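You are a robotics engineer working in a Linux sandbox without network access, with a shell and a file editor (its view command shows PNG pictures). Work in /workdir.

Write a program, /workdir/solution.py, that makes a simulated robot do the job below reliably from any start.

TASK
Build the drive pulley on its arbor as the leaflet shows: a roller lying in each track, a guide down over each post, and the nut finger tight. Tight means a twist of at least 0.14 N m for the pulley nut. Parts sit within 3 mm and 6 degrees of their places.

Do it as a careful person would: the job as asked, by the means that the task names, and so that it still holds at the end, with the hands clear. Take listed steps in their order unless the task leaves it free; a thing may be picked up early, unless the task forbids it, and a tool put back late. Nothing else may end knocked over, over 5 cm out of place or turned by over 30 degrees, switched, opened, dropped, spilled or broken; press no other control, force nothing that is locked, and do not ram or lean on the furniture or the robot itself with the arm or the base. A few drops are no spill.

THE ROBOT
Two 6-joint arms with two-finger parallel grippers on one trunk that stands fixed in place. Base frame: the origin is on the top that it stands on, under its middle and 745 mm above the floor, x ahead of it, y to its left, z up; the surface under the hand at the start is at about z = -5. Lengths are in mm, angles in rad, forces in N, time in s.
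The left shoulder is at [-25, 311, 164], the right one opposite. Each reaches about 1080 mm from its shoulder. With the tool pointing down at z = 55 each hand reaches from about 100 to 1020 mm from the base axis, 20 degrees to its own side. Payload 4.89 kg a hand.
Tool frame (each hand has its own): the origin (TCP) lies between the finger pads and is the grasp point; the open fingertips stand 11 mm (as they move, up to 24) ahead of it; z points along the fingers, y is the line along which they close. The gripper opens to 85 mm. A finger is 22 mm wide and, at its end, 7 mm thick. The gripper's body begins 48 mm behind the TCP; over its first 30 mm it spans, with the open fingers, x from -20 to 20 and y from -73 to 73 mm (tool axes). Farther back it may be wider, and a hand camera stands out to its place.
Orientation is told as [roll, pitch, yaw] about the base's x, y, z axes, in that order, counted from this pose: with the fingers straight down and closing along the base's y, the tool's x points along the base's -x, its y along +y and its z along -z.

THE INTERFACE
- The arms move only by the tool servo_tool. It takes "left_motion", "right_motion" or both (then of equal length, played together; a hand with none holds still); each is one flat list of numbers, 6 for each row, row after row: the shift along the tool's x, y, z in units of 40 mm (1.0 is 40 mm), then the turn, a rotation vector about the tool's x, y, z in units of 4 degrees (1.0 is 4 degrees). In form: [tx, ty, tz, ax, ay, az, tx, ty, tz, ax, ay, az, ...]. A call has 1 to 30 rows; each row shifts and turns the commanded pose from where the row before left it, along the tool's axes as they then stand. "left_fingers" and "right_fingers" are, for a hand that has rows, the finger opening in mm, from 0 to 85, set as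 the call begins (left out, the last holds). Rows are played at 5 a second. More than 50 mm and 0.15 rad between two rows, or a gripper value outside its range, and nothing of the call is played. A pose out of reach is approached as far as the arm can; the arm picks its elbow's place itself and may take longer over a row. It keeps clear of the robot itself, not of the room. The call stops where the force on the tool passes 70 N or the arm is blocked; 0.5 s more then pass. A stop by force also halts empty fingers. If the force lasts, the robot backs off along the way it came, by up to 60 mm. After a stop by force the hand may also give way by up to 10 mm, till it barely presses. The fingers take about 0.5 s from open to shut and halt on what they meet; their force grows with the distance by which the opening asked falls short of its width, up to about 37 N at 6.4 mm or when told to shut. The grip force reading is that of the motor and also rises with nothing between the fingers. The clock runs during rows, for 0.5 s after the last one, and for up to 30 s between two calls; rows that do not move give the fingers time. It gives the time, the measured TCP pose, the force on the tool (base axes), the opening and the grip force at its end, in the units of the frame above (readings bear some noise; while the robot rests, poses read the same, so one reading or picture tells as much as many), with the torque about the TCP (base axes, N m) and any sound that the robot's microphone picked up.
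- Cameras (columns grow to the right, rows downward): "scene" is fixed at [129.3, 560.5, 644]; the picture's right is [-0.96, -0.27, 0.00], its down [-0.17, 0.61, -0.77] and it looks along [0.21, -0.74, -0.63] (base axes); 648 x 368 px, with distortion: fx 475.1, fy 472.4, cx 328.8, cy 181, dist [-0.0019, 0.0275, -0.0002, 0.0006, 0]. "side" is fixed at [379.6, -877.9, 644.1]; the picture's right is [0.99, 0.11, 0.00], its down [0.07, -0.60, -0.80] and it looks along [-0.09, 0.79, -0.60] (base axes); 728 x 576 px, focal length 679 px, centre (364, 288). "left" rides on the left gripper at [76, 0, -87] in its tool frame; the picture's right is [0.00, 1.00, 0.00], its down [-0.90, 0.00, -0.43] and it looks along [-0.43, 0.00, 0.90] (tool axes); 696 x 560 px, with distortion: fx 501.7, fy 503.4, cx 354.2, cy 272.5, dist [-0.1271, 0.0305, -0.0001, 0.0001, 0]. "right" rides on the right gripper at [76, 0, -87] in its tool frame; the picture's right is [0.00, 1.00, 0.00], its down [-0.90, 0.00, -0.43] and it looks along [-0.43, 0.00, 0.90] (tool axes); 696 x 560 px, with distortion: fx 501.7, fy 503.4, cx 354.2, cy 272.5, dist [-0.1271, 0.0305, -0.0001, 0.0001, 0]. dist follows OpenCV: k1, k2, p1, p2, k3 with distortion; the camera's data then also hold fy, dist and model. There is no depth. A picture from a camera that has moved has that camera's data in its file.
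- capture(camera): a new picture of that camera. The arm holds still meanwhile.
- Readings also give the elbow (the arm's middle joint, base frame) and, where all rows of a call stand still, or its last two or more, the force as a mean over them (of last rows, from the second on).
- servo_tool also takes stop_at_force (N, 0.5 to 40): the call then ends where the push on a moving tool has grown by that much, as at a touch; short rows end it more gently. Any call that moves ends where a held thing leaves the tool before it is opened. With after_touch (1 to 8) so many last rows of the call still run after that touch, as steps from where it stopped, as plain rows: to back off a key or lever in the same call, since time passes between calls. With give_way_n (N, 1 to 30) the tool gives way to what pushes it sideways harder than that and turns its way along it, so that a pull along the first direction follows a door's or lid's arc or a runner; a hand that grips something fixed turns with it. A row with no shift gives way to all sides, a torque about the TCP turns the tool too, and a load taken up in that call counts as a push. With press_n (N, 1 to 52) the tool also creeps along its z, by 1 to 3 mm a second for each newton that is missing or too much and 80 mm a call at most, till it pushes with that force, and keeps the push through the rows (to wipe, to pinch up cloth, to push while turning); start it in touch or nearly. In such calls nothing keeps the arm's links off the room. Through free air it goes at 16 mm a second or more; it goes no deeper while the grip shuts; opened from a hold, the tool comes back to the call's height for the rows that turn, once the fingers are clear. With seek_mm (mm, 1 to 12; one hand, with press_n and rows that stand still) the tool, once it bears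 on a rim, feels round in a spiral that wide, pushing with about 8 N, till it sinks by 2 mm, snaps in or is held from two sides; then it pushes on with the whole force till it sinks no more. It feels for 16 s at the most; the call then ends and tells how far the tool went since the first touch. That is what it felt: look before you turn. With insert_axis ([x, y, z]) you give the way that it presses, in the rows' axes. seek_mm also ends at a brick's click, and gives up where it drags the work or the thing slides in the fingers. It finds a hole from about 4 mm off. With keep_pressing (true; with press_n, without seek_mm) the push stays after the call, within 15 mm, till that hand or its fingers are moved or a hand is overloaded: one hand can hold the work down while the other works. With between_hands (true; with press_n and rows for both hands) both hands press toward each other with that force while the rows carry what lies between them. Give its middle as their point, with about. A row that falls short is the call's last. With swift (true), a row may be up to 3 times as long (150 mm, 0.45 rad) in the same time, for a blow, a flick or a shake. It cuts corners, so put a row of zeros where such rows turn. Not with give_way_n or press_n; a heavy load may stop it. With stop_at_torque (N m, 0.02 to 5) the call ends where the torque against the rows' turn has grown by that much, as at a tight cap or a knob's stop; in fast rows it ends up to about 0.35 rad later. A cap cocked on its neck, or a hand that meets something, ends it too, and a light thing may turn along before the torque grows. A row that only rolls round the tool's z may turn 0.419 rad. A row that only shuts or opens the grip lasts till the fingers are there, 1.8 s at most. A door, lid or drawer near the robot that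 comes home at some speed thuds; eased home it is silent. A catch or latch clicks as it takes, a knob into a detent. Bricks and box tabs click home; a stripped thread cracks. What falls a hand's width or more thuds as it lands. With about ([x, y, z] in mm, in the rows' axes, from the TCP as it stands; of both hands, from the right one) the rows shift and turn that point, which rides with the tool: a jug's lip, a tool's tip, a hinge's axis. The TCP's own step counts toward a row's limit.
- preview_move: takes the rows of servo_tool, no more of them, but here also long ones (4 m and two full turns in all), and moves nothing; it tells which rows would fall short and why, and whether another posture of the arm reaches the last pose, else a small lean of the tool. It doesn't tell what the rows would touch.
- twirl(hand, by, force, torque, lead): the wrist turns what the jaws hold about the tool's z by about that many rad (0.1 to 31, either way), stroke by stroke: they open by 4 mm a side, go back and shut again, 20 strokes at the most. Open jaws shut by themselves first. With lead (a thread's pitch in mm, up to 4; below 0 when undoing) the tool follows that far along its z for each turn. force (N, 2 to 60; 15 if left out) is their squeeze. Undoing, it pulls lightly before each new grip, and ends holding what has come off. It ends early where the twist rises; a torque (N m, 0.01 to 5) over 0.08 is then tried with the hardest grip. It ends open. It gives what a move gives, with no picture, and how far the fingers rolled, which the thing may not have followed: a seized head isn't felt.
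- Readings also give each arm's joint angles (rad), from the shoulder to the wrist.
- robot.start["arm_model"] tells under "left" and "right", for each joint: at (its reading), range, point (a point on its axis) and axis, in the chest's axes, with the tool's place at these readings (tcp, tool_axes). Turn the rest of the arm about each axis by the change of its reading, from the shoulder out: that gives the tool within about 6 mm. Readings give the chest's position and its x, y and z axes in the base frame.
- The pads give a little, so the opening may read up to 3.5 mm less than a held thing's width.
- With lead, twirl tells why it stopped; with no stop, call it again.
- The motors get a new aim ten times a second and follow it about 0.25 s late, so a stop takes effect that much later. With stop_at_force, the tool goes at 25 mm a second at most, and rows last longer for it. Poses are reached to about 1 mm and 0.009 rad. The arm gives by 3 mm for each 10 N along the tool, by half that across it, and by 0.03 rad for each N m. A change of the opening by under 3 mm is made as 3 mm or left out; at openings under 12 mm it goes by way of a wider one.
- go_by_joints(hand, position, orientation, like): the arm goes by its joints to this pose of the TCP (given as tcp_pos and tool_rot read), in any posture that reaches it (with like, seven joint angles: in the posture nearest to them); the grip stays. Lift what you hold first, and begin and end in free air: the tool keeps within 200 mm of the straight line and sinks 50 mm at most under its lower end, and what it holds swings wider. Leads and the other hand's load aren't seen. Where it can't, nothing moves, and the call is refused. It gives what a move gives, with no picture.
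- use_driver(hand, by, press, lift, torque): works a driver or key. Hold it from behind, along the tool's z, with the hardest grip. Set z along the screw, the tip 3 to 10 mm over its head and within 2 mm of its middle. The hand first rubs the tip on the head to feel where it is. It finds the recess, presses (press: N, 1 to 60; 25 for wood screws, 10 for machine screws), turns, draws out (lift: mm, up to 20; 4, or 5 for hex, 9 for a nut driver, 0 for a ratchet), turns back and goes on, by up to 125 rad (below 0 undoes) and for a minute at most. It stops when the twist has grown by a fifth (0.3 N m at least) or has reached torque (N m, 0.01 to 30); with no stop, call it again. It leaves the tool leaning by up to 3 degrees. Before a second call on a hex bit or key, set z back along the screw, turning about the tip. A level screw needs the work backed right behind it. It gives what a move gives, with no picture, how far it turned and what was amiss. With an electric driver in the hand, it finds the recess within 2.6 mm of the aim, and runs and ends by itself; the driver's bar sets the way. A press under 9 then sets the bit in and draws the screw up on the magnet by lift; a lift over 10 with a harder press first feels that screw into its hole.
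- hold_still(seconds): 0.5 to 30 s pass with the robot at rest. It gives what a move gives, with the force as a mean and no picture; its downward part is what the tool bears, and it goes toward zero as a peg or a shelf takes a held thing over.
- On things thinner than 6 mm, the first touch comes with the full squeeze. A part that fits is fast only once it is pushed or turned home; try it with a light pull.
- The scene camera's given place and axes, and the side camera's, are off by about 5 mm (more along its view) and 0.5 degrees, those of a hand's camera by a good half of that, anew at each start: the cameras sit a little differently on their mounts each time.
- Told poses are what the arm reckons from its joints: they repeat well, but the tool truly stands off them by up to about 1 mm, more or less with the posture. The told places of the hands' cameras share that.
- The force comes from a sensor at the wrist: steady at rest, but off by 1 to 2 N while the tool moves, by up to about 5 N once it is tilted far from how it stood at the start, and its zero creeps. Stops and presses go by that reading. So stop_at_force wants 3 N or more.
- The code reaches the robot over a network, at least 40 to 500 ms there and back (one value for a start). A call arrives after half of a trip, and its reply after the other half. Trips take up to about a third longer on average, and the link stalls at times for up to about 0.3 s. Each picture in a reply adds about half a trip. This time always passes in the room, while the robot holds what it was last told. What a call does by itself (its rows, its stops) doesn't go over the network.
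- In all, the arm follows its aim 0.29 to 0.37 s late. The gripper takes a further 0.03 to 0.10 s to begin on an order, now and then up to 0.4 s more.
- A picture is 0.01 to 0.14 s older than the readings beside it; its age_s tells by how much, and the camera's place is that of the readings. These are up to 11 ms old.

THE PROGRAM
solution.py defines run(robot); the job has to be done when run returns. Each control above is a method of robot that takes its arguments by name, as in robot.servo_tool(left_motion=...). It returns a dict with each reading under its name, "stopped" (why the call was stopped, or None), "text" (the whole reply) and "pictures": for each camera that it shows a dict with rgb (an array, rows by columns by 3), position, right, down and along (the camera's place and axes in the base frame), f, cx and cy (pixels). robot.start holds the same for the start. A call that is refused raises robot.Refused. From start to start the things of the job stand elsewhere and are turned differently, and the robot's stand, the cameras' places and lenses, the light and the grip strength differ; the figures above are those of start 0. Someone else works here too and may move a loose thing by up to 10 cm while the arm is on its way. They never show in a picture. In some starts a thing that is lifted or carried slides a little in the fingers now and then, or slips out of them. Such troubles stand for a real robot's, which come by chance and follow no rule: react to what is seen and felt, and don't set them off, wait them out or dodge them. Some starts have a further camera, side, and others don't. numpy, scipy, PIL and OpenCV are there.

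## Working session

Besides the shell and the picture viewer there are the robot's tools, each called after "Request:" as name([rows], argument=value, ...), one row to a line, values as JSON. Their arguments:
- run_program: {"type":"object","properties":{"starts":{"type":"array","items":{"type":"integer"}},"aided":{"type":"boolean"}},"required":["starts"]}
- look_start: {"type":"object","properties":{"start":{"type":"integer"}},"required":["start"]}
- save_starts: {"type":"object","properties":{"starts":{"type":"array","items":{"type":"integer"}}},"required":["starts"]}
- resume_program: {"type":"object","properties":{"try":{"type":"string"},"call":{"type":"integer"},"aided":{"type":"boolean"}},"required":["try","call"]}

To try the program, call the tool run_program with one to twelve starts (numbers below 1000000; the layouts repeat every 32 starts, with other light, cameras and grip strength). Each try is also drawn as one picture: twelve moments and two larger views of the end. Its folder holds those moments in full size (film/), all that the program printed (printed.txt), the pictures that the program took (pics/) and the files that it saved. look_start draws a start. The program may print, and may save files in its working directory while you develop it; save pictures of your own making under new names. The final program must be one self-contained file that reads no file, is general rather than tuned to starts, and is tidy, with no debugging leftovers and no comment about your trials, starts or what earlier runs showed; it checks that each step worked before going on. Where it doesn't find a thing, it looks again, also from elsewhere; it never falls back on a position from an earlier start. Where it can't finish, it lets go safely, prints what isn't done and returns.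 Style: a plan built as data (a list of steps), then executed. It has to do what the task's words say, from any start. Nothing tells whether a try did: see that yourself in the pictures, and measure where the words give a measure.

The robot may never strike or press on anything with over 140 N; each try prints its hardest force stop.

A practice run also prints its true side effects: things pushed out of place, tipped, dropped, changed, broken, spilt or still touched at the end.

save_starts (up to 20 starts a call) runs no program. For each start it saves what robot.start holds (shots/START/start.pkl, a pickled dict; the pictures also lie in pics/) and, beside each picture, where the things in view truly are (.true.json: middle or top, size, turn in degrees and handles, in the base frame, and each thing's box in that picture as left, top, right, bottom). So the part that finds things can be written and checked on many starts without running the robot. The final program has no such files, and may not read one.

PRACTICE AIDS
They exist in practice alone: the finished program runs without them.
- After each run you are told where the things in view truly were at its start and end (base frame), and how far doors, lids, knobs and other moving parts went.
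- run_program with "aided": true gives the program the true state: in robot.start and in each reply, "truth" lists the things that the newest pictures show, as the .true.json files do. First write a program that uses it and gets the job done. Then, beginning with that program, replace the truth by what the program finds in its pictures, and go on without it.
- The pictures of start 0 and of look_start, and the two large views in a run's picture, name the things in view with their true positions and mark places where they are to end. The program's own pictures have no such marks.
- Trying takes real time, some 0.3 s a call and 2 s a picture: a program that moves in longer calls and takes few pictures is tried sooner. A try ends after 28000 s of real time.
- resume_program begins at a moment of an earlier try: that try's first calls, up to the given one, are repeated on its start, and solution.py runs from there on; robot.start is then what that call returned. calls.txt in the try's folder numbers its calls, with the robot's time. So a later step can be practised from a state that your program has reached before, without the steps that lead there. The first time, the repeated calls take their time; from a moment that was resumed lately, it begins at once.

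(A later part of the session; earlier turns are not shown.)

```bash
cd /workdir; cat src/70_hands.py
```

```text
# ---------------------------------------------------------------- picking and placing

@dataclass
class Grip:
    """How the fingers take a kind of part, in its own frame."""
    closings: list       # (direction, width) in which it is held to be fitted
    tips: np.ndarray     # where the middle between the fingertips is then
    others: list = field(default_factory=list)    # further closings, good for moving it on the table
    reversible: bool = True
    leans: tuple = (0.0,)    # leaning lets a corner of each finger dip into a gap
    down: tuple = (0, 0, -1)


def around(count, width, phase=0.0):
    return [(np.r_[way, 0], width) for way in circle(1, count, phase=phase)]


GRIPS = {
    SPACER: Grip(around(24, 38), -2.5 * Z),
    BUSH: Grip(around(24, 22), 0 * Z),
    HALF: Grip(around(6, 35, PI / 6), 23.3 * Z, reversible=False, leans=(-0.55, 0.55)),
    ROLLER: Grip([(Z, 17), (-Z, 17)], 4 * Y - 3.3 * X, around(24, 20), down=(1, 0, 0)),
    PLATE: Grip(around(12, 26.6), 4.2 * Z, reversible=False),
    GUIDE: Grip(around(2, 20, PI / 2), 2 * Z, around(2, 16), reversible=False),
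    WASHER: Grip(around(24, 28), -4 * Z),
    NUT: Grip(around(6, 19), -2.8 * Z, around(6, 21, PI / 6)),
}
HOVER = 50.0
TOUCH = 5.0


@dataclass
class Grasp:
    arm: Arm
    frame: np.ndarray    # of the tool, in the thing's frame
    width: float
    cost: float
    hold: np.ndarray     # the thing's frame in the tool's, once its symmetry has been made use of
    down: np.ndarray     # the side of the thing, so held, on which it can be set down
    fitting: bool        # whether it can go onto the arbor so
    opening: float = WIDE_OPEN


def pinch(closing, approach, width, tips):
    """The tool's frame with the middle of its fingertips at a point."""
    return pose(tips - approach * fingertip(width), np.array([np.cross(closing, approach), closing, approach]).T)


def backed_off(tool, distance):
    return shifted(tool, -distance * tool[:3, 2])


def tilted_approaches(thing, closing, tilts):
    """Directions across a closing, in the thing's frame, tilted from the steepest."""
    down = -thing.frame[2, :3]
    if abs(down @ closing) > 0.72:
        return []
    return [turn(closing * tilt) @ unit(down - closing * (down @ closing)) for tilt in tilts]


def slant(thing, direction):
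    """The angle between straight down and a direction in the thing's frame."""
    return np.arccos(np.clip(-thing.frame[2, :3] @ direction, -1, 1))


def fitting_grasps(arm, thing):
    """The grasps in which a part can go onto the arbor."""
    grip = GRIPS[thing.kind]
    straight, guises = np.array(grip.down, float), [pose(), pose(axes=turn(PI * X))][:1 + grip.reversible]
    if thing.kind is ROLLER:
        rolls = [spun(heading(way)) for way in tilted_approaches(thing, Z, np.arange(-3, 4) * 0.25)]
        guises = [roll @ guise for roll in rolls for guise in guises]
    for guise, (closing, width), lean in itertools.product(guises, grip.closings, grip.leans):
        tool = pinch(closing, turn(closing * lean) @ straight, width, grip.tips + 11 * lean * np.cross(closing, straight))
        if slant(thing, (guise @ tool)[:3, 2]) < 0.85:
            yield Grasp(arm, guise @ tool, width, 4 * slant(thing, guise[:3, :3] @ straight), inverse(tool), straight, True)


def shifting_grasps(arm, thing):
    """The grasps in which a part can be set down on a free spot, turned nearer to the way it is fitted."""
    grip = GRIPS[thing.kind]
    for closing, width in grip.closings + grip.others if thing.kind.topples else []:
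        for approach in tilted_approaches(thing, closing, (-0.95, -0.8, -0.65, -0.4, -0.2, 0, 0.2, 0.4, 0.65, 0.8, 0.95)):
            if thing.kind is ROLLER:
                sides = [(unit(approach * [1, 1, 0]), 0)] if abs(approach[2]) < 0.95 else []
            else:
                sides = [(-Z, 0), (Z, 0)][:1 + grip.reversible]
            if thing.kind is GUIDE:
                sides += [(side, 12) for side, _ in around(4, 0)]
            for down, still_to_do in sides + [(unit(np.cross(closing, np.cross(closing, thing.frame[2, :3]))), 24)]:
                last_tilt = np.arccos(np.clip(down @ approach, -1, 1))
                if last_tilt > 1.0 or abs(down @ closing) > 0.1:
                    continue
                cost = (12 + still_to_do + 3 * slant(thing, approach) ** 2 + 3 * last_tilt ** 2
                        + 10 * abs(thing.frame[2, :3] @ closing))
                for depth in (4.5, 1.5, -1.0, -3.5):
                    tool = pinch(closing, approach, width, depth * approach)
                    yield Grasp(arm, tool, width, cost - depth / 2, inverse(tool), down, False)


def standing_on(kind, down, place):
    """A frame in which a thing stands at a place with a direction of its own pointing down."""
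    axes = Rotation.align_vectors([-Z], [down])[0].as_matrix()
    return pose(place - Z * (kind.hull @ axes[2]).min(), axes)


class Hands(Bench):
    """Takes parts up and sets them down."""

    def grasps(self, thing, goals):
        """Yields the grasps for which there is room, here and in one of the thing's goals, the best first."""
        grasps = [grasp for arm in self.calibrated for sort in (fitting_grasps, shifting_grasps)
                  for grasp in sort(arm, thing)]
        tried = [tool for tool in self.tried if length(carry_points(tool, 22 * Z) - thing.place) < thing.kind.radius]
        for grasp in grasps:
            arm, tool = grasp.arm, thing.frame @ grasp.frame
            grasp.cost += 0.25 * abs(arm.posture(tool)[5] - arm.posture(arm.tool)[5]) + 1.0 * (arm is not self.active)
            grasp.cost += sum(2.0 for other in tried if np.linalg.norm((other - tool)[:3, :3]) < 0.6)
        grasps.sort(key=lambda grasp: grasp.cost)
        ready = []
        for grasp in grasps:
            while ready and ready[0].cost < grasp.cost:
                yield ready.pop(0)
            if (not grasp.fitting or not goals or self.leads_to(grasp, goals)) and self.size_up(grasp, thing):
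                ready = sorted(ready + [grasp], key=lambda grasp: grasp.cost)
        yield from ready

    def leads_to(self, grasp, goals):
        """Tells whether a goal is within reach; adds to the cost if the camera would not be over the pulley there."""
        tools = np.array(goals[::1 + len(goals) // 12]) @ inverse(grasp.hold)
        rooms = [self.robot_room(grasp.arm, tools @ spun(slack), grasp.width + 10) for slack in (-0.12, 0.12)]
        grasp.cost += 1.5 * (len(goals) == 1 and self.off_axis(carry_points(tools[0], CAMERA_PLACE)) > 80)
        return np.minimum(*rooms).max() > 5

    def size_up(self, grasp, thing):
        """Tells whether there is room for a grasp; chooses its opening, and adds to its cost where it is tight."""
        arm, tool = grasp.arm, self.grasp_pose(grasp, thing)
        way = np.array([backed_off(tool, back) for back in (0, 3, 7, 12, 20, 32, HOVER)])
        room = self.robot_room(arm, way[[0, -1]], grasp.width + 14).min()
        if room < 0:
            return False
        if not grasp.fitting:
            last = standing_on(thing.kind, grasp.down, Z * self.table) @ grasp.frame
            if self.gap_to_things(arm, last[None], grasp.width, ignore=self.things) < 0.7:
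                return False
        lifted = np.array([shifted(step, Z * max(0.0, 3 - self.gap_to_things(arm, way[:1], grasp.width, self.things)[0]))
                           for step in way])
        choices = []
        for spare in (14, 9, 5):
            if self.gap_to_things(arm, way, grasp.width + spare, ignore=[thing]).min() > 0.2:
                gap = self.gap_to_things(arm, lifted, grasp.width + spare, ignore=[thing]).min()
                choices.append((min(gap, 2.8, spare / 2 - 1) + 0.02 * spare, spare))
        if not choices or self.gap_to_things(arm, way[:1], grasp.width, ignore=[thing]) < 0.1:
            return False
        ease, spare = max(choices)
        sight = np.linspace(thing.place, carry_points(way[-1], CAMERA_PLACE), 30)[2:]
        hidden = any(other.distance(sight).min() < 8 for other in self.neighbours(thing))
        grasp.opening = grasp.width + spare
        grasp.cost += 1.5 * (3.1 - ease) + 0.1 * max(0.0, 15 - room) + 2 * hidden
        return bool(self.stands_for(arm, way[[0, -1]], grasp.opening))

    def grasp_pose(self, grasp, thing):
        """The tool's pose for a grasp; the fingertips stop short of whatever a flat ring lies on."""
        tool = thing.frame @ grasp.frame
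        if self.lies_flat(thing):
            return backed_off(tool, thing.foot + 0.4 - tool[2, 3] + fingertip(grasp.width))
        return tool

    def lies_flat(self, thing):
        return thing.kind in (SPACER, WASHER) and thing.foot < self.table + RAIL_TOP - 4

    def settled(self, thing):
        """The thing, stood square if it nearly is."""
        up = thing.frame[2, :3]
        squares = [X, Y, Z, -X, -Y, -Z] + ([unit(up * [1, 1, 0])] if thing.kind.folds == 0 else [])
        square = max(squares, key=lambda way: way @ up)
        if square @ up > np.cos(0.1):
            thing.frame = thing.frame @ pose(axes=turn(np.cross(square, up)))
        return thing

    def note_rail(self, ring):
        board = self.one(RING_BOARD)
        if board and board.distance(ring.place) < 15 and all(rail.distance(ring.place) > 8 for rail in self.loose(RAIL)):
            self.things.append(Thing(RAIL, pose([*ring.place[:2], self.table], board.frame[:3, :3])))

    def reach_for(self, thing, views, goals):
        """Hovers over a thing and measures it from there. Gives the grasp, or None if there is none."""
        if thing.kind in (SPACER, WASHER) and not self.lies_flat(thing):
            self.note_rail(thing)
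        for _ in range(3):
            self.settled(thing)
            for grasp in itertools.islice(self.grasps(thing, goals), 40):
                tool = self.grasp_pose(grasp, thing)
                if self.travel(grasp.arm, backed_off(tool, HOVER), [tool], grasp.opening):
                    break
            else:
                return None
            self.tried.append(tool)
            views, others = views + [self.snap(grasp.arm)], self.neighbours(thing)
            found = locate(thing, views, others)
            if found.score < 0.8 * LEAST_MATCH:
                raise Setback(f"the {thing.kind.name} is no longer as it was seen")
            thing.frame = fit(self.settled(found), views, UPRIGHT, 1, others).frame
            if self.size_up(grasp, thing) and self.accepts(grasp.arm, [self.grasp_pose(grasp, thing)]):
                return grasp
        return None

    def take(self, thing, grasp):
        arm, tool = grasp.arm, self.grasp_pose(grasp, thing)
        above = backed_off(tool, 30)
        self.move(arm, line(arm.tool, above, 12) + [above], grasp.opening)
        if self.lies_flat(thing):
            tool = self.feel_for_depth(arm, tool, grasp.width)
        elif self.advance(arm, tool, tool[:3, 2]) > 1.5:
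            self.withdraw(arm)
            raise Setback(f"the fingers met something on their way to the {thing.kind.name}")
        self.set_fingers(arm, grasp.width - 7)
        if not -4.5 < arm.opening - grasp.width < 1.5:
            self.let_go(arm, grasp.opening)
            raise Setback(f"the fingers missed the {thing.kind.name}")
        self.things.remove(thing)
        arm.load = Thing(thing.kind, pose(local_points(arm.tool, thing.place) * [1, 0, 1], grasp.hold[:3, :3]))
        arm.grasp, grasp.width = grasp, arm.opening
        self.move(arm, line(arm.tool, shifted(arm.tool, 30 * Z), 10))
        self.check_hold(arm)

    def feel_for_depth(self, arm, tool, width):
        """Sets the fingertips on what lies below the grasp, and lifts them so that they just clear it when shut."""
        if self.advance(arm, backed_off(tool, -4.5), tool[:3, 2]) > 8:
            self.withdraw(arm)
            raise Setback("the fingers met something too early")
        tool = backed_off(arm.tool, fingertip(width) - fingertip(arm.opening) + 0.3)
        self.move(arm, [backed_off(tool, 3), tool, tool])
        return tool

    def advance(self, arm, goal, way=-Z, force=TOUCH, slow=7.0):
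        """Goes to a pose along a line, slowly at the end, unless something is felt. Gives the distance left."""
        distance = way @ (goal - arm.tool)[:3, 3]
        marks = [*np.arange(distance - 2.5, slow + 1, -5), *np.arange(2.3, min(slow, distance - 1), 1.3)[::-1]]
        self.play(arm, [shifted(goal, -mark * way) for mark in marks + [0, 0]], stop_at_force=force)
        return way @ (goal - arm.tool)[:3, 3]

    def withdraw(self, arm, distance=HOVER, way=None):
        way = -arm.aim[:3, 2] if way is None else way
        self.move(arm, [shifted(arm.aim, back * way) for back in [3, *np.arange(10, distance - 3, 14), distance, distance]])

    def let_go(self, arm, opening, distance=HOVER, way=None):
        arm.load = None
        self.set_fingers(arm, opening)
        self.withdraw(arm, distance, way)

    def check_hold(self, arm):
        if not arm.holds:
            raise Setback(f"the {arm.load.kind.name} slipped out of the fingers")

    def lose(self, thing):
        """Notes that a thing has got away, so that it is looked for first below where it was."""
        level = self.table + COLLAR_TOP * (self.off_axis(thing.place) < 50)
        self.things.append(Thing(thing.kind, standing_on(thing.kind, -Z, np.r_[thing.place[:2], level]), 2.0))
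        self.astray.add(thing.kind)

    def free_hands(self):
        """Sets down what is held, or notes that it fell."""
        for arm in self.arms:
            if arm.holds:
                self.set_down(arm)
            elif arm.load:
                self.lose(arm.held)
                self.let_go(arm, arm.opening, 60, Z)

    def measure_hold(self, arm):
        """Measures how the load sits in the fingers. Gives the picture."""
        self.check_hold(arm)
        view = self.snap(arm)
        closing = arm.tool[:3, 1]
        freedoms = np.diag([3, 0.5, 0.02, 0.001, 0.001, 0.1]) @ np.kron(np.eye(2), [np.cross(closing, Z), closing, Z])
        held = fit(arm.held, [view], freedoms, 2)
        arm.load.frame = inverse(arm.tool) @ held.frame
        return view

    def free_spots(self, kind, near):
        spots = np.array([self.beside_arbor(x, y) for x, y, _ in grid(range(-120, 150, 30), range(-330, 331, 30), [0])])
        room = np.min([thing.distance(spots + 5 * Z) for thing in self.things] + [length(spots) - 150]
                      + [length((spots - arm.base)[:, :2]) - 200 for arm in self.arms]
                      + [self.off_axis(spots) - 80], axis=0) - kind.radius
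        return [spots[k] for k in np.argsort(0.05 * length(spots - near) - np.minimum(room, 70))[:12] if room[k] > 15]

    def set_down(self, arm):
        """Sets the load down on a free spot of the table."""
        kind, down, opening = arm.load.kind, arm.grasp.down, arm.grasp.width + 12
        for spot in self.free_spots(kind, arm.held.place):
            rests = [nudged(standing_on(kind, down, spot), np.r_[0, 0, 0, Z * k * PI / 8]) for k in range(16)]
            rest = self.carry(arm, rests, 25.0, opening)
            if rest is not None:
                self.measure_hold(arm)
                tool = rest @ inverse(arm.load.frame)
                self.move(arm, line(arm.tool, shifted(tool, 15 * Z)))
                self.advance(arm, shifted(tool, -3.5 * Z), force=4.0, slow=9)
                self.things.append(Thing(kind, arm.held.frame, 1.0))
                self.let_go(arm, opening)
                return
        raise Setback(f"there is no free spot for the {kind.name}")

    def carry(self, arm, frames, height, opening, ignore=()):
        """Brings the load to a height above the handiest of some frames, and gives that, or None."""
        tools = np.array(frames) @ inverse(arm.load.frame)
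        raised = pose(Z * height) @ tools
        room = np.minimum(self.robot_room(arm, tools, opening), self.robot_room(arm, raised, opening))
        gaps = self.gap_to_things(arm, pose(8 * Z) @ tools, opening, ignore)
        spins = arm.posture(tools)[:, 5]
        cost = 0.3 * abs(spins - arm.posture(arm.tool)[5]) + 0.4 * abs(spins) - 0.05 * np.clip(room, 0, 30)
        for k in np.argsort(cost):
            if room[k] > 0 and gaps[k] > 6 and self.travel(arm, raised[k], [tools[k]]):
                return frames[k]
        return None
```

```bash
cd /workdir; cat src/80_job.py
```

```text
# ---------------------------------------------------------------- the job

ATTEMPTS = 8
CROWDING = 100.0
NUT_TORQUE = 0.25
PRESSES = {HALF: (HUB_TOP, 28, (38, 52, 52)), GUIDE: (8.5, 12.5, (12, 25))}    # height, opening, forces
PECKS = [0.9 * Y, -0.9 * Y, 1.4 * X, -1.4 * X, 1.8 * Y, -1.8 * Y, 2.6 * X, -2.6 * X]


@dataclass(eq=False)
class Seat:
    """Where a part belongs, and how it gets there."""
    kind: Kind
    host: Kind                    # what it is lined up with
    frame: np.ndarray             # in the host's frame
    turns: int = 24               # how many ways round the upright it may sit
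    release: tuple = (-3, 4.5)    # between which heights above the seat it may be let go
    push: float = TOUCH           # the force that it may take to get it that far
    spread: float = 10.0          # how far the fingers may open there
    finish: object = None         # what takes it home from there

    @property
    def on_shaft(self):
        return not self.frame[:2, 3].any()


class Builder(Hands):
    """Puts the pulley together."""

    @property
    def stack(self):
        return [thing for thing in self.things if thing.seat or thing.kind is ARBOR]

    def seat_frames(self, seat):
        frame = self.one(seat.host).frame @ seat.frame
        if seat.on_shaft:
            frame[:2, 3] = self.one(ARBOR).place[:2]
        return [nudged(frame, np.r_[0, 0, 0, Z * k * 2 * PI / seat.turns]) for k in range(seat.turns)]

    def nearest_seat(self, seat, thing):
        return min(self.seat_frames(seat), key=lambda frame: np.linalg.norm((frame - thing.frame)[:3, :3]))

    def perform(self, action, *arguments):
        """Carries a step out, beginning afresh after each setback."""
        used = 0
        while True:
            try:
                self.free_hands()
                return action(self, *arguments)
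            except Setback as setback:
                used += setback.gravity
                if used >= ATTEMPTS:
                    raise

    def make_room(self):
        """Moves aside the small parts that the pulley half would cover or hem in."""
        for _ in range(10):
            arm = self.take_one(self.seek((ROLLER, GUIDE, NUT), [(self.beside_arbor(0, 0), 1.1 * NEAR)] * 3, CROWDING))
            if not arm:
                return
            self.set_down(arm)

    def mount(self, seat):
        part = self.found_in(seat) or self.place(self.fetch(seat), seat)
        if seat.finish:
            seat.finish(self, self.active, part)
        if not any(self.sits(part, view) for view in self.views_of(part)):
            self.things.remove(part)
            self.lose(part)
            raise Setback(f"the {seat.kind.name} does not sit as it should")

    def found_in(self, seat):
        """The part that an earlier attempt left in a seat, or that fell into it, or None."""
        for thing in self.stack:
            if thing.seat is seat:
                return thing
        part = Thing(seat.kind, self.seat_frames(seat)[0], seat=seat)
        if seat.kind in self.astray and all(self.sits(part, view) for view in self.views_of(part, at_hand=False)):
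            self.things = [thing for thing in self.things if thing not in self.loose(seat.kind) or not thing.overlaps(part)]
            self.things.append(part)
            return part
        return None

    def take_one(self, finds, goals=()):
        """Takes up the first of the finds that can be grasped. Gives the arm, or None."""
        for thing, view in finds:
            grasp = self.reach_for(thing, [view], goals)
            if grasp:
                self.take(thing, grasp)
                return grasp.arm
        return None

    def fetch(self, seat):
        """Takes up a part the way it is to be fitted, if need be after turning it on the table. Gives the arm."""
        for _ in range(4):
            arm = self.take_one(self.seek([seat.kind], self.everywhere()), self.seat_frames(seat))
            if not arm:
                raise Setback(f"no {seat.kind.name} was found within reach", ATTEMPTS / 2)
            if arm.grasp.fitting:
                return arm
            self.set_down(arm)
        raise Setback(f"the {seat.kind.name} could not be brought the right way up")

    def views_of(self, part, at_hand=True):
        """Yields pictures of a part on the arbor, from the hand as it stands and then from other sides."""
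        views = [self.snap(self.active)] if at_hand else []
        yield from views
        for _ in range(2):
            view = self.look_at(part.place, 0.8 * NEAR, unlike=[view.eye for view in views] + [part.place + Z])
            if not view:
                raise Setback(f"the seat of the {part.kind.name} cannot be seen")
            views.append(view)
            yield view

    def sits(self, part, view):
        """Whether a picture shows a part in its seat."""
        self.measure_stack(view)
        others, seat = self.neighbours(part), self.nearest_seat(part.seat, part)
        found = fit(Thing(part.kind, seat), [view], 0.3 * ON_LEVEL, 2, others)
        offset = inverse(seat) @ found.frame
        askew = length(turn_of(offset[:3, :3]) * [1, 1, part.kind in (PLATE, GUIDE)])
        return match(found, view, view.relief(others), True) > 0.27 and length(offset[:3, 3]) < 2.8 and askew < 0.12

    def measure_stack(self, view, load=()):
        for thing in self.stack:
            if thing.kind in (ARBOR, HALF, PLATE):
                others = self.neighbours(thing) + list(load)
                for reach in (1.5,) if thing.kind is ARBOR else (4, 1.2):
                    thing.frame = fit(thing, [view], ON_LEVEL * [0.1, 0.1, 0, 0, 0, 0.1 * reach], reach, others).frame
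            else:
                thing.frame = self.nearest_seat(thing.seat, thing)

    def place(self, arm, seat):
        """Brings the load into its seat and lets go of it, unless it is to be screwed on. Gives the part."""
        frames, opening = self.seat_frames(seat), arm.grasp.width + seat.spread
        drop = self.table + ARBOR_TIP + 16 - Thing(seat.kind, frames[0]).foot
        if self.carry(arm, frames, drop, opening, self.stack) is None:
            raise Setback(f"there is no way to bring the {seat.kind.name} to its seat")
        self.measure_stack(self.measure_hold(arm), [arm.held])
        part = Thing(seat.kind, self.nearest_seat(seat, arm.held), seat=seat)
        goal = part.frame @ inverse(arm.load.frame)
        self.move(arm, line(arm.tool, shifted(goal, (drop - 3) * Z)))
        down = self.sink(arm, goal, seat) or (self.wriggle if seat.on_shaft else self.peck)(arm, goal, seat)
        if not down and seat.kind is not HALF:    # the half would take the bush along if it were lifted
            self.withdraw(arm, goal[2, 3] + drop - arm.tool[2, 3], Z)
            raise Setback(f"the {seat.kind.name} would not go down")
        self.things.append(part)
        if seat.kind is NUT:
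            arm.load = None
        else:
            self.let_go(arm, opening, goal[2, 3] + drop + 4 - arm.tool[2, 3], Z)
        return part

    def sink(self, arm, goal, seat):
        """Lowers the load till it bears on something. Tells whether it got deep enough."""
        self.advance(arm, shifted(goal, seat.release[0] * Z), force=seat.push, slow=200 if seat.on_shaft else 24)
        self.check_hold(arm)
        return arm.tool[2, 3] < goal[2, 3] + seat.release[1]

    def wriggle(self, arm, goal, seat):
        """Feels round for the way on, wherever a ring catches on the shaft."""
        for _ in range(4):
            self.play(arm, [arm.aim] * 3, press_n=10, seek_mm=3, insert_axis=(-arm.aim[2, :3]).tolist())
            arm.reckon_aim_pressed()
            if self.sink(arm, pose([*arm.tool[:2, 3], goal[2, 3]], goal[:3, :3]), seat):
                return True
        return False

    def peck(self, arm, goal, seat):
        """Lifts the load and tries a little to each side, since rubbing would only turn the pulley along."""
        for offset in PECKS:
            rise = arm.tool[2, 3] + 4 - goal[2, 3]
            self.move(arm, [shifted(arm.aim, 5 * Z), shifted(goal @ pose(offset), rise * Z)])
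            if self.sink(arm, goal @ pose(offset), seat):
                return True
        return False

    def press_home(self, arm, part):
        """Feels how high a part sits, and pushes it down with a fingertip on either side of what it slides on."""
        top, opening, forces = PRESSES[part.kind]
        tool = pinch(unit(arm.tool[:3, 1] * [1, 1, 0]), -Z, opening, part.place + top * Z)
        height = self.table + ARBOR_TIP + 40 - tool[2, 3]
        if not self.travel(arm, shifted(tool, height * Z), [tool], opening):
            raise Setback(f"there is no way to press on the {part.kind.name}")
        proud = self.advance(arm, shifted(tool, -2 * Z), slow=part.seat.release[1] + 5) - 2
        for force in forces:
            if proud < 1:
                break
            self.play(arm, [arm.aim] * 28, press_n=force)
            arm.reckon_aim_pressed()
            proud = arm.tool[2, 3] - tool[2, 3]
        self.withdraw(arm, tool[2, 3] + height + 10 - arm.aim[2, 3])
        if proud > 2.4:
            raise Setback(f"the {part.kind.name} would not go home", 2)

    def tighten(self, arm, nut):
        """Turns the nut till it has stood the twist twice running, and is down on the washer."""
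        level, firm = nut.place[2] + GRIPS[NUT].tips[2] + fingertip(19), 0
        if arm.tool[2, 3] > level + 25:
            self.advance(arm, pose([*nut.place[:2], level + 4], arm.aim[:3, :3]))
        for _ in range(7):
            reply = self.note(self.robot.twirl(hand=arm.name, by=12, torque=NUT_TORQUE, lead=THREAD_PITCH))
            arm.aim, proud = arm.tool, arm.tool[2, 3] - level
            firm = firm + 1 if "torque asked for" in (reply["stopped"] or "") else 0
            if firm == 2 or proud < -6:
                break
        self.let_go(arm, 32, 60, Z)
        if firm < 2 or proud > 5:
            raise Setback("the nut did not come tight on the washer")

    def clear_away(self):
        """Raises both hands, and makes sure that all that shows of the pulley still sits as it should."""
        view = self.look_at(self.one(NUT).place, NEAR, unlike=[self.one(NUT).place + Z])
        for part in self.stack:
            if part.kind in (PLATE, GUIDE, NUT) and not (view and self.sits(part, view)):
                if not any(self.sits(part, other) for other in self.views_of(part, at_hand=False)):
                    raise Setback(f"the {part.kind.name} no longer sits as it should", ATTEMPTS)

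    def give_up(self):
        """Sets down what is held, as far as that can be done."""
        try:
            self.perform(Builder.free_hands)
        except Setback as setback:
            print(f"A part is still in the hand: {setback}.")


def on_half(angle, radius, height, axes=None):
    return spun(angle) @ pose([radius, 0, height], axes)


PLAN = [
    ("find the arbor", Builder.find_arbor),
    ("find the leaflet's stand", Builder.find_surroundings),
    ("calibrate the hand cameras", Builder.calibrate),
    ("look the table over", Builder.survey),
    ("make room round the arbor", Builder.make_room),
    ("put the spacer ring on the arbor", Builder.mount, Seat(SPACER, ARBOR, pose(31.8 * Z), release=(-4, 9))),
    ("put the bush on the spacer ring", Builder.mount, Seat(BUSH, ARBOR, pose(50.5 * Z), release=(-4, 9))),
    ("press the pulley half onto the bush", Builder.mount,
     Seat(HALF, ARBOR, pose(33.3 * Z), release=(24, 33), push=12, finish=Builder.press_home)),
    *[(f"lay a roller in track {k + 1}", Builder.mount,
       Seat(ROLLER, HALF, on_half((k + 0.5) * PI / 3, 29, TRACK_FLOOR + 10, turn(Z * PI / 2) @ turn(ON_SIDE)),
            turns=1, release=(5.5, 7.5), push=4, spread=3)) for k in range(6)],
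    ("put the ramp plate on", Builder.mount, Seat(PLATE, HALF, pose(34.5 * Z), turns=3)),
    *[(f"push a guide down over post {k + 1}", Builder.mount,
       Seat(GUIDE, HALF, on_half(k * 2 * PI / 3, 41.5, 36.8), turns=1, push=7)) for k in range(3)],
    ("put the washer on", Builder.mount, Seat(WASHER, ARBOR, pose(81.3 * Z), release=(-4, 7))),
    ("screw the nut on finger tight", Builder.mount,
     Seat(NUT, ARBOR, pose(88.6 * Z), release=(6, 17), finish=Builder.tighten)),
    ("clear the hands away and check the pulley", Builder.clear_away),
]


def run(robot):
    builder = Builder(robot)
    for number, (words, *step) in enumerate(PLAN):
        try:
            builder.perform(*step)
        except Setback as setback:
            print(f"Could not {words}: {setback}.")
            builder.give_up()
            print("Not done: " + "; ".join(words for words, *_ in PLAN[number:]) + ".")
            return
    print("The pulley is built.")
```

```bash
cd /workdir; cat src/30_view.py src/40_fit.py src/45_find.py
```

```text
# ---------------------------------------------------------------- pictures

def ramp(values, none, full):
    return np.clip((values - none) / (full - none), 0, 1)


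def blurred(image, sigma):
    return cv2.GaussianBlur(image, (0, 0), sigma)


class View:
    """A picture of a hand camera."""

    def __init__(self, picture, arm, bodies):
        self.arm, self.tool, self.opening = arm, arm.tool, arm.opening
        self.rgb = np.asarray(picture["rgb"], np.uint8)
        self.size = np.array(self.rgb.shape[1::-1])
        axes = np.array([picture["right"], picture["down"], picture["along"]]).T
        self.told = pose(picture["position"], Rotation.from_matrix(axes).as_matrix())
        self.focal = np.array([picture["f"], picture.get("fy", picture["f"])])
        self.centre = np.array([picture["cx"], picture["cy"]])
        self.distortion = np.array(picture.get("dist", np.zeros(5)), float)
        self.smooth = blurred(self.rgb.astype(np.float32), 0.7)
        self.open = self._unhidden(bodies)
        self._fields = {}

    def camera(self, mount=None):
        mount = self.arm.mount if mount is None else mount
        return self.told @ pose(mount[:3], turn(mount[3:]))

    @property
    def eye(self):
        return self.camera()[:3, 3]

    def project(self, points, mount=None):
        seen = local_points(self.camera(mount), points)
        flat = np.clip(seen[..., :2] / np.maximum(seen[..., 2:], 1), -4, 4)
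        square = np.minimum(np.sum(flat ** 2, -1, keepdims=True), 2)
        k1, k2, p1, p2, k3 = self.distortion
        bent = (flat * (1 + square * (k1 + square * (k2 + square * k3)))
                + 2 * flat[..., :1] * flat[..., 1:] * [p1, p2] + (square + 2 * flat ** 2) * [p2, p1])
        return bent * self.focal + self.centre

    def on_level(self, pixels, height):
        """Where the rays through these pixels meet a level plane."""
        lens = np.array([[self.focal[0], 0, self.centre[0]], [0, self.focal[1], self.centre[1]], [0, 0, 1]])
        pixels = np.array(pixels, float)
        flat = cv2.undistortPoints(pixels.reshape(-1, 1, 2), lens, self.distortion).reshape(-1, 2)
        rays = np.c_[flat, np.ones(len(flat))] @ self.camera()[:3, :3].T
        points = self.eye + rays * (height - self.eye[2]) / np.minimum(rays[:, 2:], -0.05)
        return points.reshape(pixels.shape[:-1] + (3,))

    def at(self, image, pixels):
        index = np.clip(np.rint(pixels).astype(int), 0, self.size - 1)
        return image[index[..., 1], index[..., 0]]

    def shows(self, points):
        return self.at(self.open, self.project(points))

    def scale(self, point):
        """Pixels for each millimetre at a point."""
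        return self.focal[0] / length(point - self.eye)

    def relief(self, things):
        """For each pixel, how high the things reach that cover it."""
        relief = np.full(self.rgb.shape[:2], -np.inf, np.float32)
        pieces = [[carry_points(thing.frame, wall) for wall in slab.walls]
                  for thing in things for slab in thing.kind.slabs + thing.kind.filling]
        for walls in sorted(pieces, key=lambda walls: walls[0][..., 2].max()):
            top = float(walls[0][..., 2].max())
            walls = [np.rint(8 * self.project(wall)).astype(np.int32) for wall in walls]
            for face in (0, 1):
                cv2.fillPoly(relief, [wall[face] for wall in walls], top, shift=3)
            for low, high in walls:
                for panel in np.stack([low, high, np.roll(high, 1, 0), np.roll(low, 1, 0)], 1):
                    cv2.fillConvexPoly(relief, panel, top, shift=3)
        return relief

    def silhouette(self, things):
        return np.isfinite(self.relief(things))

    @cached_property
    def colours(self):
        """How well each pixel goes with each colour. The fingers, being black and grey, give the white balance."""
        white = self.smooth[self._fingers([(8, 2.5, 9.5, -30, -8)])].mean(0) * [1, 1, 1.04]
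        logs = np.log(blurred(self.smooth, 0.8) * np.float32(white.mean() / white) + 4)
        warm, blue = logs[..., 0] - logs[..., 1], logs[..., 2] - logs[..., 1]
        light = logs[..., 1] - np.median(logs[self.open, 1])
        mat = ramp(warm, -0.11, -0.21)
        grey = (1 - mat) * ramp(blue, -0.24, -0.13) * ramp(warm, 0.26, 0.13)
        return {"mat": mat, "grey": grey, "dark": grey * ramp(light, 0.5, -0.3), "light": grey * ramp(light, -0.9, -0.2),
                "white": grey * ramp(light, -0.5, 0.7), "red": ramp(warm + 0.65 * np.minimum(blue, 0), 0.27, 0.48),
                "orange": ramp(warm, 0.25, 0.38) * ramp(blue + 0.5 * warm, -0.05, -0.2),
                "yellow": ramp(blue, -0.13, -0.22) * ramp(warm, 0.45, 0.33) * ramp(warm, -0.08, 0.02)}

    def edge_field(self, level):
        """Each pixel's edge as a doubled direction, of length 1 if it is clear, in the picture halved so often."""
        if level not in self._fields:
            tones = np.sqrt(self.smooth + 6)
            for _ in range(level):
                tones = cv2.pyrDown(tones)
            across, down = cv2.Scharr(tones, -1, 1, 0), cv2.Scharr(tones, -1, 0, 1)
            energy, shown = np.sum(across ** 2 + down ** 2, -1), self.open[::2 ** level, ::2 ** level]
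            doubled = np.stack([np.sum(across ** 2 - down ** 2, -1), np.sum(2 * across * down, -1)], -1)
            faint = 10 * float(np.percentile(energy[shown], 35)) + 12
            self._fields[level] = doubled * (shown / (energy + faint))[..., None]
        return self._fields[level]

    def edge_agreement(self, pixels, normals, level):
        """How well the picture's edges go with each point of some outlines, from -1 to 1."""
        across, down = np.float32(normals).T
        seen = cv2.remap(self.edge_field(level), np.float32(pixels / 2 ** level), None, cv2.INTER_LINEAR)
        return seen[..., 0] * (across ** 2 - down ** 2) + seen[..., 1] * (2 * across * down)

    def _fingers(self, boxes):
        """The pixels covered by boxes on both fingers: half width, from and to outwards, from and to the tip."""
        mask = np.zeros(self.rgb.shape[:2], np.uint8)
        for side, (half_width, inner, outer, back, front) in itertools.product((-1, 1), boxes):
            corners = grid([-half_width, half_width], side * (self.opening / 2 + np.array([inner, outer])),
                           fingertip(self.opening) + np.array([back, front]))
            cv2.fillConvexPoly(mask, cv2.convexHull(self.project(carry_points(self.tool, corners)).astype(np.int32)), 1)
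        return mask > 0

    def _unhidden(self, bodies):
        """The pixels that neither the fingers nor the rest of the robot cover."""
        slack = np.array([1, -1, 1, 0, 1]) * (1.2 if self.arm.mount.any() else 6)
        fingers = self._fingers(np.array([(11, 0, 7, -40, 0), (11, 0, 14, -40, -7), (20, 0, 45, -65, -38)]) + slack)
        mask = np.pad(np.uint8(~fingers)[4:-4, 4:-4], 4)
        seen = local_points(self.camera(), bodies[:, :3])
        for ball in bodies[seen[:, 2] > bodies[:, 3] + 10]:
            towards = unit(ball[:3] - self.eye)
            across = unit(np.cross(towards, self.told[:3, 0]))
            rim = ball[:3] + circle(ball[3] * 1.08, 12) @ np.array([across, np.cross(towards, across)])
            cv2.fillConvexPoly(mask, self.project(rim).astype(np.int32), 0)
        return mask.astype(bool)


# ---------------------------------------------------------------- fitting shapes to pictures

def visible_edges(kind, eye, spacing):
    """Points and tangents on those edges of a kind that it doesn't hide from an eye itself."""
    points, tangents = map(np.vstack, zip(*[slab.edges(eye, spacing) for slab in kind.slabs]))
    rays = points[:, None] + unit(eye - points)[:, None] * np.geomspace(0.7, 1.5 * kind.radius, 20)[:, None]
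    shown = kind.distance(rays).min(1) > -0.2 - kind.radius / 400
    return points[shown], tangents[shown]


@cache
def rough_edges(kind, direction):
    return visible_edges(kind, 350 * unit(np.array(direction)), kind.radius / 18 + 1)


def outline(thing, view, relief=None):
    """Points and tangents, in the thing's frame, on its edges; with a relief, only those that nothing covers."""
    spacing = max(1.6 / view.scale(thing.place), thing.kind.radius / 28)
    points, tangents = visible_edges(thing.kind, local_points(thing.frame, view.eye), spacing)
    if relief is None:
        return points, tangents
    placed = carry_points(thing.frame, points)
    shown = view.shows(placed) & (view.at(relief, view.project(placed)) < placed[:, 2] + 1.5)
    return points[shown], tangents[shown]


def drawn(frame, view, points, tangents):
    """An outline's pixels and their normals."""
    pixels, ahead = view.project(carry_points(frame, np.array([points, points + 0.2 * tangents])))
    return pixels, unit(ahead - pixels)[:, ::-1] * [1, -1]


def nearest_edges(view, pixels, normals, reach):
    """How far along each normal the likeliest edge lies, and how far it can be trusted."""
    steps = np.arange(-np.ceil(reach) - 1, reach + 1.6, 0.5)
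    lines = pixels[:, None] + normals[:, None] * steps[:, None]
    profile = np.mean([cv2.remap(view.smooth, np.float32(lines + aside * normals[:, None, ::-1] * [1, -1]), None,
                                 cv2.INTER_CUBIC, borderMode=cv2.BORDER_REPLICATE) for aside in (-1, 0, 1)], axis=0)
    slope = length(profile[:, 2:] - profile[:, :-2]) / np.sqrt(profile.mean((1, 2)) + 10)[:, None]
    before, here, after, steps = slope[:, :-2], slope[:, 1:-1], slope[:, 2:], steps[2:-2]
    merit = np.sqrt(here) * ((here > before) & (here >= after)) * np.exp(-(steps / reach) ** 2)
    best = np.arange(len(pixels)), merit.argmax(1)
    bend = np.minimum(before[best] - 2 * here[best] + after[best], -1e-6)
    offsets = steps[best[1]] + np.clip(0.25 * (before[best] - after[best]) / bend, -0.5, 0.5)
    return offsets, (merit[best] > 0) * np.clip(here[best] - 0.25, 0, 1)


def fit(thing, views, freedoms, reach=2.0, hiders=(), arm=None):
    """The thing, moved till its edges lie on those in the pictures.

    Each row of `freedoms` is a twist by which the thing may well be off, and edges are sought within `reach`
    millimetres. With `arm`, the mount of that arm's camera is fitted as well."""
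    reliefs = [view.relief(hiders) for view in views]
    spreads = MOUNT_SPREAD if arm else np.zeros((0, 6))
    start = arm.mount if arm else None
    amounts = np.zeros(len(freedoms) + len(spreads))
    found = Thing(thing.kind, thing.frame)
    for count, share in enumerate((1, 1, 0.7, 0.5, 0.3, 0.2, 0, 0)):
        if count in (0, 3):
            outlines = [outline(found, view, relief) for view, relief in zip(views, reliefs)]
        matrix, wanted = np.eye(len(amounts)), -amounts
        for view, (points, tangents) in zip(views, outlines):
            if len(points) < 8:
                continue
            pixels, normals = drawn(found.frame, view, points, tangents)
            span = max(1.6, share * reach * view.scale(found.place))
            offsets, trust = nearest_edges(view, pixels, normals, span)
            moved = [view.project(carry_points(nudged(found.frame, 0.01 * twist), points)) for twist in freedoms]
            moved += [view.project(carry_points(found.frame, points), arm.mount + 0.01 * spread)
                      if view.arm is arm else pixels for spread in spreads]
            slopes = np.sum((moved - pixels) * normals, -1) / 0.01
            weights = trust / (1 + (2.5 * offsets / span) ** 2) ** 2 / span ** 2
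            matrix += slopes * weights @ slopes.T
            wanted += slopes * weights @ offsets
        amounts = amounts + np.linalg.solve(matrix, wanted)
        found.frame = nudged(thing.frame, amounts[:len(freedoms)] @ freedoms)
        if arm:
            arm.mount = start + amounts[len(freedoms):] @ spreads
    return found


MOUNT_SPREAD = np.diag([3, 3, 6, 0.01, 0.01, 0.01])
ANYHOW = np.diag([10, 10, 10, 0.3, 0.3, 0.3])
ON_LEVEL, UPRIGHT = ANYHOW[[0, 1, 5]], ANYHOW[[0, 1, 2, 5]]
ROUGHLY_LEVEL, MAYBE_LEANING = UPRIGHT * [1, 1, 0.15, 1, 1, 1], ANYHOW * [1, 1, 0.15, 0.1, 0.1, 1]


# ---------------------------------------------------------------- recognising things

LEAST_MATCH = 0.33
BOARDS = (ARBOR, RING_BOARD, ROLLER_BOARD)


def level_for(view, place, detail):
    """How often the picture is to be halved for a pixel to span about `detail` millimetres."""
    return max(0, round(np.log2(view.scale(place) * detail)))


def match(thing, view, relief, expected=False):
    """How well the picture bears a thing out, from 0 to 1: it wants edges all round, and its colour standing out.
    Less is asked of a thing that is expected just there."""
    kind = thing.kind
    points, tangents = outline(thing, view, relief)
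    free, covered = view.open & (relief < thing.top), view.silhouette([thing])
    around = cv2.dilate(np.uint8(covered), None, iterations=int(2 + 3 * view.scale(thing.place))) > covered
    if len(points) < 12 or not (covered & free).any() or not (around & free).any():
        return 0.0
    pixels, normals = drawn(thing.frame, view, points, tangents)
    agreement = view.edge_agreement(pixels[None], normals, level_for(view, thing.place, 0.35 + kind.radius / 250))[0]
    sectors = heading((pixels - view.project(thing.place)).T) // (PI / 4)
    by_sector = np.sort([agreement[sectors == sector].mean() for sector in np.unique(sectors)])
    edges = np.average(by_sector, weights=[3, 4, 3, 2, 1, 1, 1, 1, 1][:len(by_sector)])
    colour = view.colours[kind.colour]
    standing_out = colour[covered & free].mean() - 0.7 * colour[around & free].mean()
    in_sight = min(len(points) / len(outline(thing, view)[0]), len(by_sector) / 8)
    if expected:
        return float(edges * ramp(standing_out, -0.1, 0.25) * ramp(in_sight, 0.2, 0.5))
    doubt = ramp(in_sight, 0.2, 0.8) if kind.radius > 50 else ramp(in_sight, 0.4, 0.9)
    return float(edges * ramp(standing_out, -0.1, 0.6) * doubt)


def resting_frames(kind, place, step):
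    """The ways in which a thing can rest on a level at a place, `step` millimetres apart at its rim."""
    frames = []
    for topple in (0 * Z, *kind.topples):
        folds = kind.folds if not topple.any() else 1 + (topple is ON_SIDE and kind.folds != 1)
        count = int(np.ceil(2 * PI * kind.radius / folds / step)) if folds else 1
        lift = -(kind.hull @ turn(topple)[2]).min()
        frames += [pose(place + Z * lift, turn(Z * 2 * PI * k / count / max(folds, 1)) @ turn(topple))
                   for k in range(count)]
    return frames


def search(kind, frames, span, view, hiders):
    """The best match of a kind in a picture, within `span` millimetres of one of the frames, or None."""
    place = frames[0][:3, 3]
    level = level_for(view, place, 0.45 + kind.radius / 45)
    step = 1.3 * 2 ** level / view.scale(place)
    steps = np.arange(-span, span + step, step)
    shifts = grid(steps, steps, [0])
    guesses = []
    for frame in frames:
        points, tangents = rough_edges(kind, tuple(np.rint(12 * unit(local_points(frame, view.eye)))))
        pixels, normals = drawn(frame, view, points, tangents)
        slopes = view.project(carry_points(frame, points) + np.array([[X], [Y]])) - pixels
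        agreement = view.edge_agreement(pixels + np.tensordot(shifts[:, :2], slopes, 1), normals, level).mean(1)
        guesses.append(Thing(kind, shifted(frame, shifts[agreement.argmax()]), agreement.max()))
    guesses.sort(key=lambda guess: -guess.score)
    tried, found = [], []
    near = [thing for thing in hiders if length(thing.place - place) < thing.kind.radius + kind.radius + span + 10]
    for guess in guesses:
        if len(tried) == 4 or guess.score < max(0.3, 0.78 * guesses[0].score):
            break
        if any(np.linalg.norm((guess.frame - frame)[:3, :3]) * kind.radius < 5 * step for frame in tried):
            continue
        tried.append(guess.frame)
        thing = fit(guess, [view], MAYBE_LEANING if kind.topples else ROUGHLY_LEVEL, 2 * step, near)
        thing.score = match(thing, view, view.relief(near))
        found.append(thing)
    return max(found, key=lambda thing: thing.score, default=None)


def spots(view, colour, size, height, allowed):
    """The places on a level where the picture shows a patch of a colour, of about that radius."""
    radius = size * view.scale(view.on_level(view.centre, height))
    shrink = max(1, int(radius / 4))
    patches = cv2.resize(np.float32(view.colours[colour] * allowed), None, None, 1 / shrink, 1 / shrink, cv2.INTER_AREA)
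    patches, radius = blurred(patches, 0.5 * radius / shrink), radius / shrink
    around = np.sort([ndimage.shift(patches, way, order=0) for way in circle(2 * radius, 12)], axis=0)
    standing_out = patches - around[5:9].mean(0)
    peaks = (standing_out == ndimage.maximum_filter(standing_out, int(1.8 * radius))) & (standing_out > 0.25)
    rows, columns = np.nonzero(peaks)
    order = np.argsort(-standing_out[peaks])[:16]
    pixels = (np.c_[columns, rows][order] + 0.5) * shrink - 0.5
    return view.on_level(pixels, height) if len(pixels) else []


def recognise(kinds, view, level, hiders, within=True):
    """The things of these kinds that a picture shows on a level or on a board there, the surest first."""
    allowed = view.open & within & (view.relief(hiders) < level + 13)
    found = []
    for kind in kinds:
        size = 0.9 * np.sqrt(np.prod(np.sort(np.ptp(kind.hull, axis=0))[1:])) / 2
        for spot in spots(view, kind.colour, size, level + 13, allowed):
            sight = np.linspace(spot, view.eye, 40)
            if any(thing.distance(sight).min() < 5 for thing in hiders if thing.kind is LEAFLET):
                continue
            support = level
            if any(thing.distance(spot - 9 * Z) < 0 for thing in hiders if thing.kind in BOARDS):
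                support += RAIL_TOP - 3 if kind in (SPACER, WASHER) else BOARD
            frames = resting_frames(kind, np.r_[spot[:2], support], 2.6 + kind.radius / 25)
            found.append(search(kind, frames, 3 + 0.6 * kind.radius, view, hiders))
    kept, taken = [], ~(view.open & within)
    for thing in sorted(filter(None, found), key=lambda thing: -thing.score * thing.kind.radius ** 0.4):
        covered = view.silhouette([thing]) & view.open
        if thing.score > LEAST_MATCH and taken[covered].mean() < 0.3:
            kept.append(thing)
            taken |= covered
    return kept


def locate(thing, views, hiders):
    """A thing as several pictures show it together; the first alone left its height in doubt."""
    ray, fits = views[0].eye - thing.place, []
    for rise in (0, 7, -7, 14, -14):
        found = Thing(thing.kind, shifted(thing.frame, ray * rise / ray[2]))
        for freedoms, reach in (UPRIGHT, 4), (ANYHOW, 2.5), (ANYHOW, 1):
            found = fit(found, views, freedoms, reach, hiders)
        found.score = match(found, views[-1], views[-1].relief(hiders))
        fits.append(found)
        if found.score > 2 * LEAST_MATCH:
            break
    return max(fits, key=lambda found: found.score)


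def find_leaflet(views, arbor):
    """The leaflet, which stands somewhere behind the arbor, by its border against the mat, or None."""
    foot, slope = np.linspace([-97, -200, 0], [-97, 200, 0], 16), np.linspace([-92, 0, 9], [-10, 0, 152], 8)
    border = np.vstack([foot, slope + 210 * Y, slope - 210 * Y])
    outward = 11 * np.repeat([-X, -X, Y, -Y], 8, axis=0)
    frames = np.array([arbor.frame @ pose(place, axes) for axes in map(turn, np.arange(-0.6, 0.61, 0.04)[:, None] * Z)
                       for place in grid(np.arange(200, 440, 12), np.arange(-264, 270, 12), [0])])
    scores = np.zeros(len(frames))
    for view, (point, way) in itertools.product(views, zip(border, outward)):
        pixels = view.project(np.array([frames[:, :3] @ np.r_[point + side * way, 1] for side in (1, -1)]))
        outside, inside = view.at(view.colours["mat"], pixels)
        scores += (outside - inside) * view.at(view.open, pixels).all(0)
    if scores.max() < 12:
        return None
    mean = frames[scores > 0.93 * scores.max()].mean(0)
    return fit(Thing(LEAFLET, pose(mean[:3, 3]) @ spun(heading(mean[:3, 0]))), views, ON_LEVEL, 10)
```

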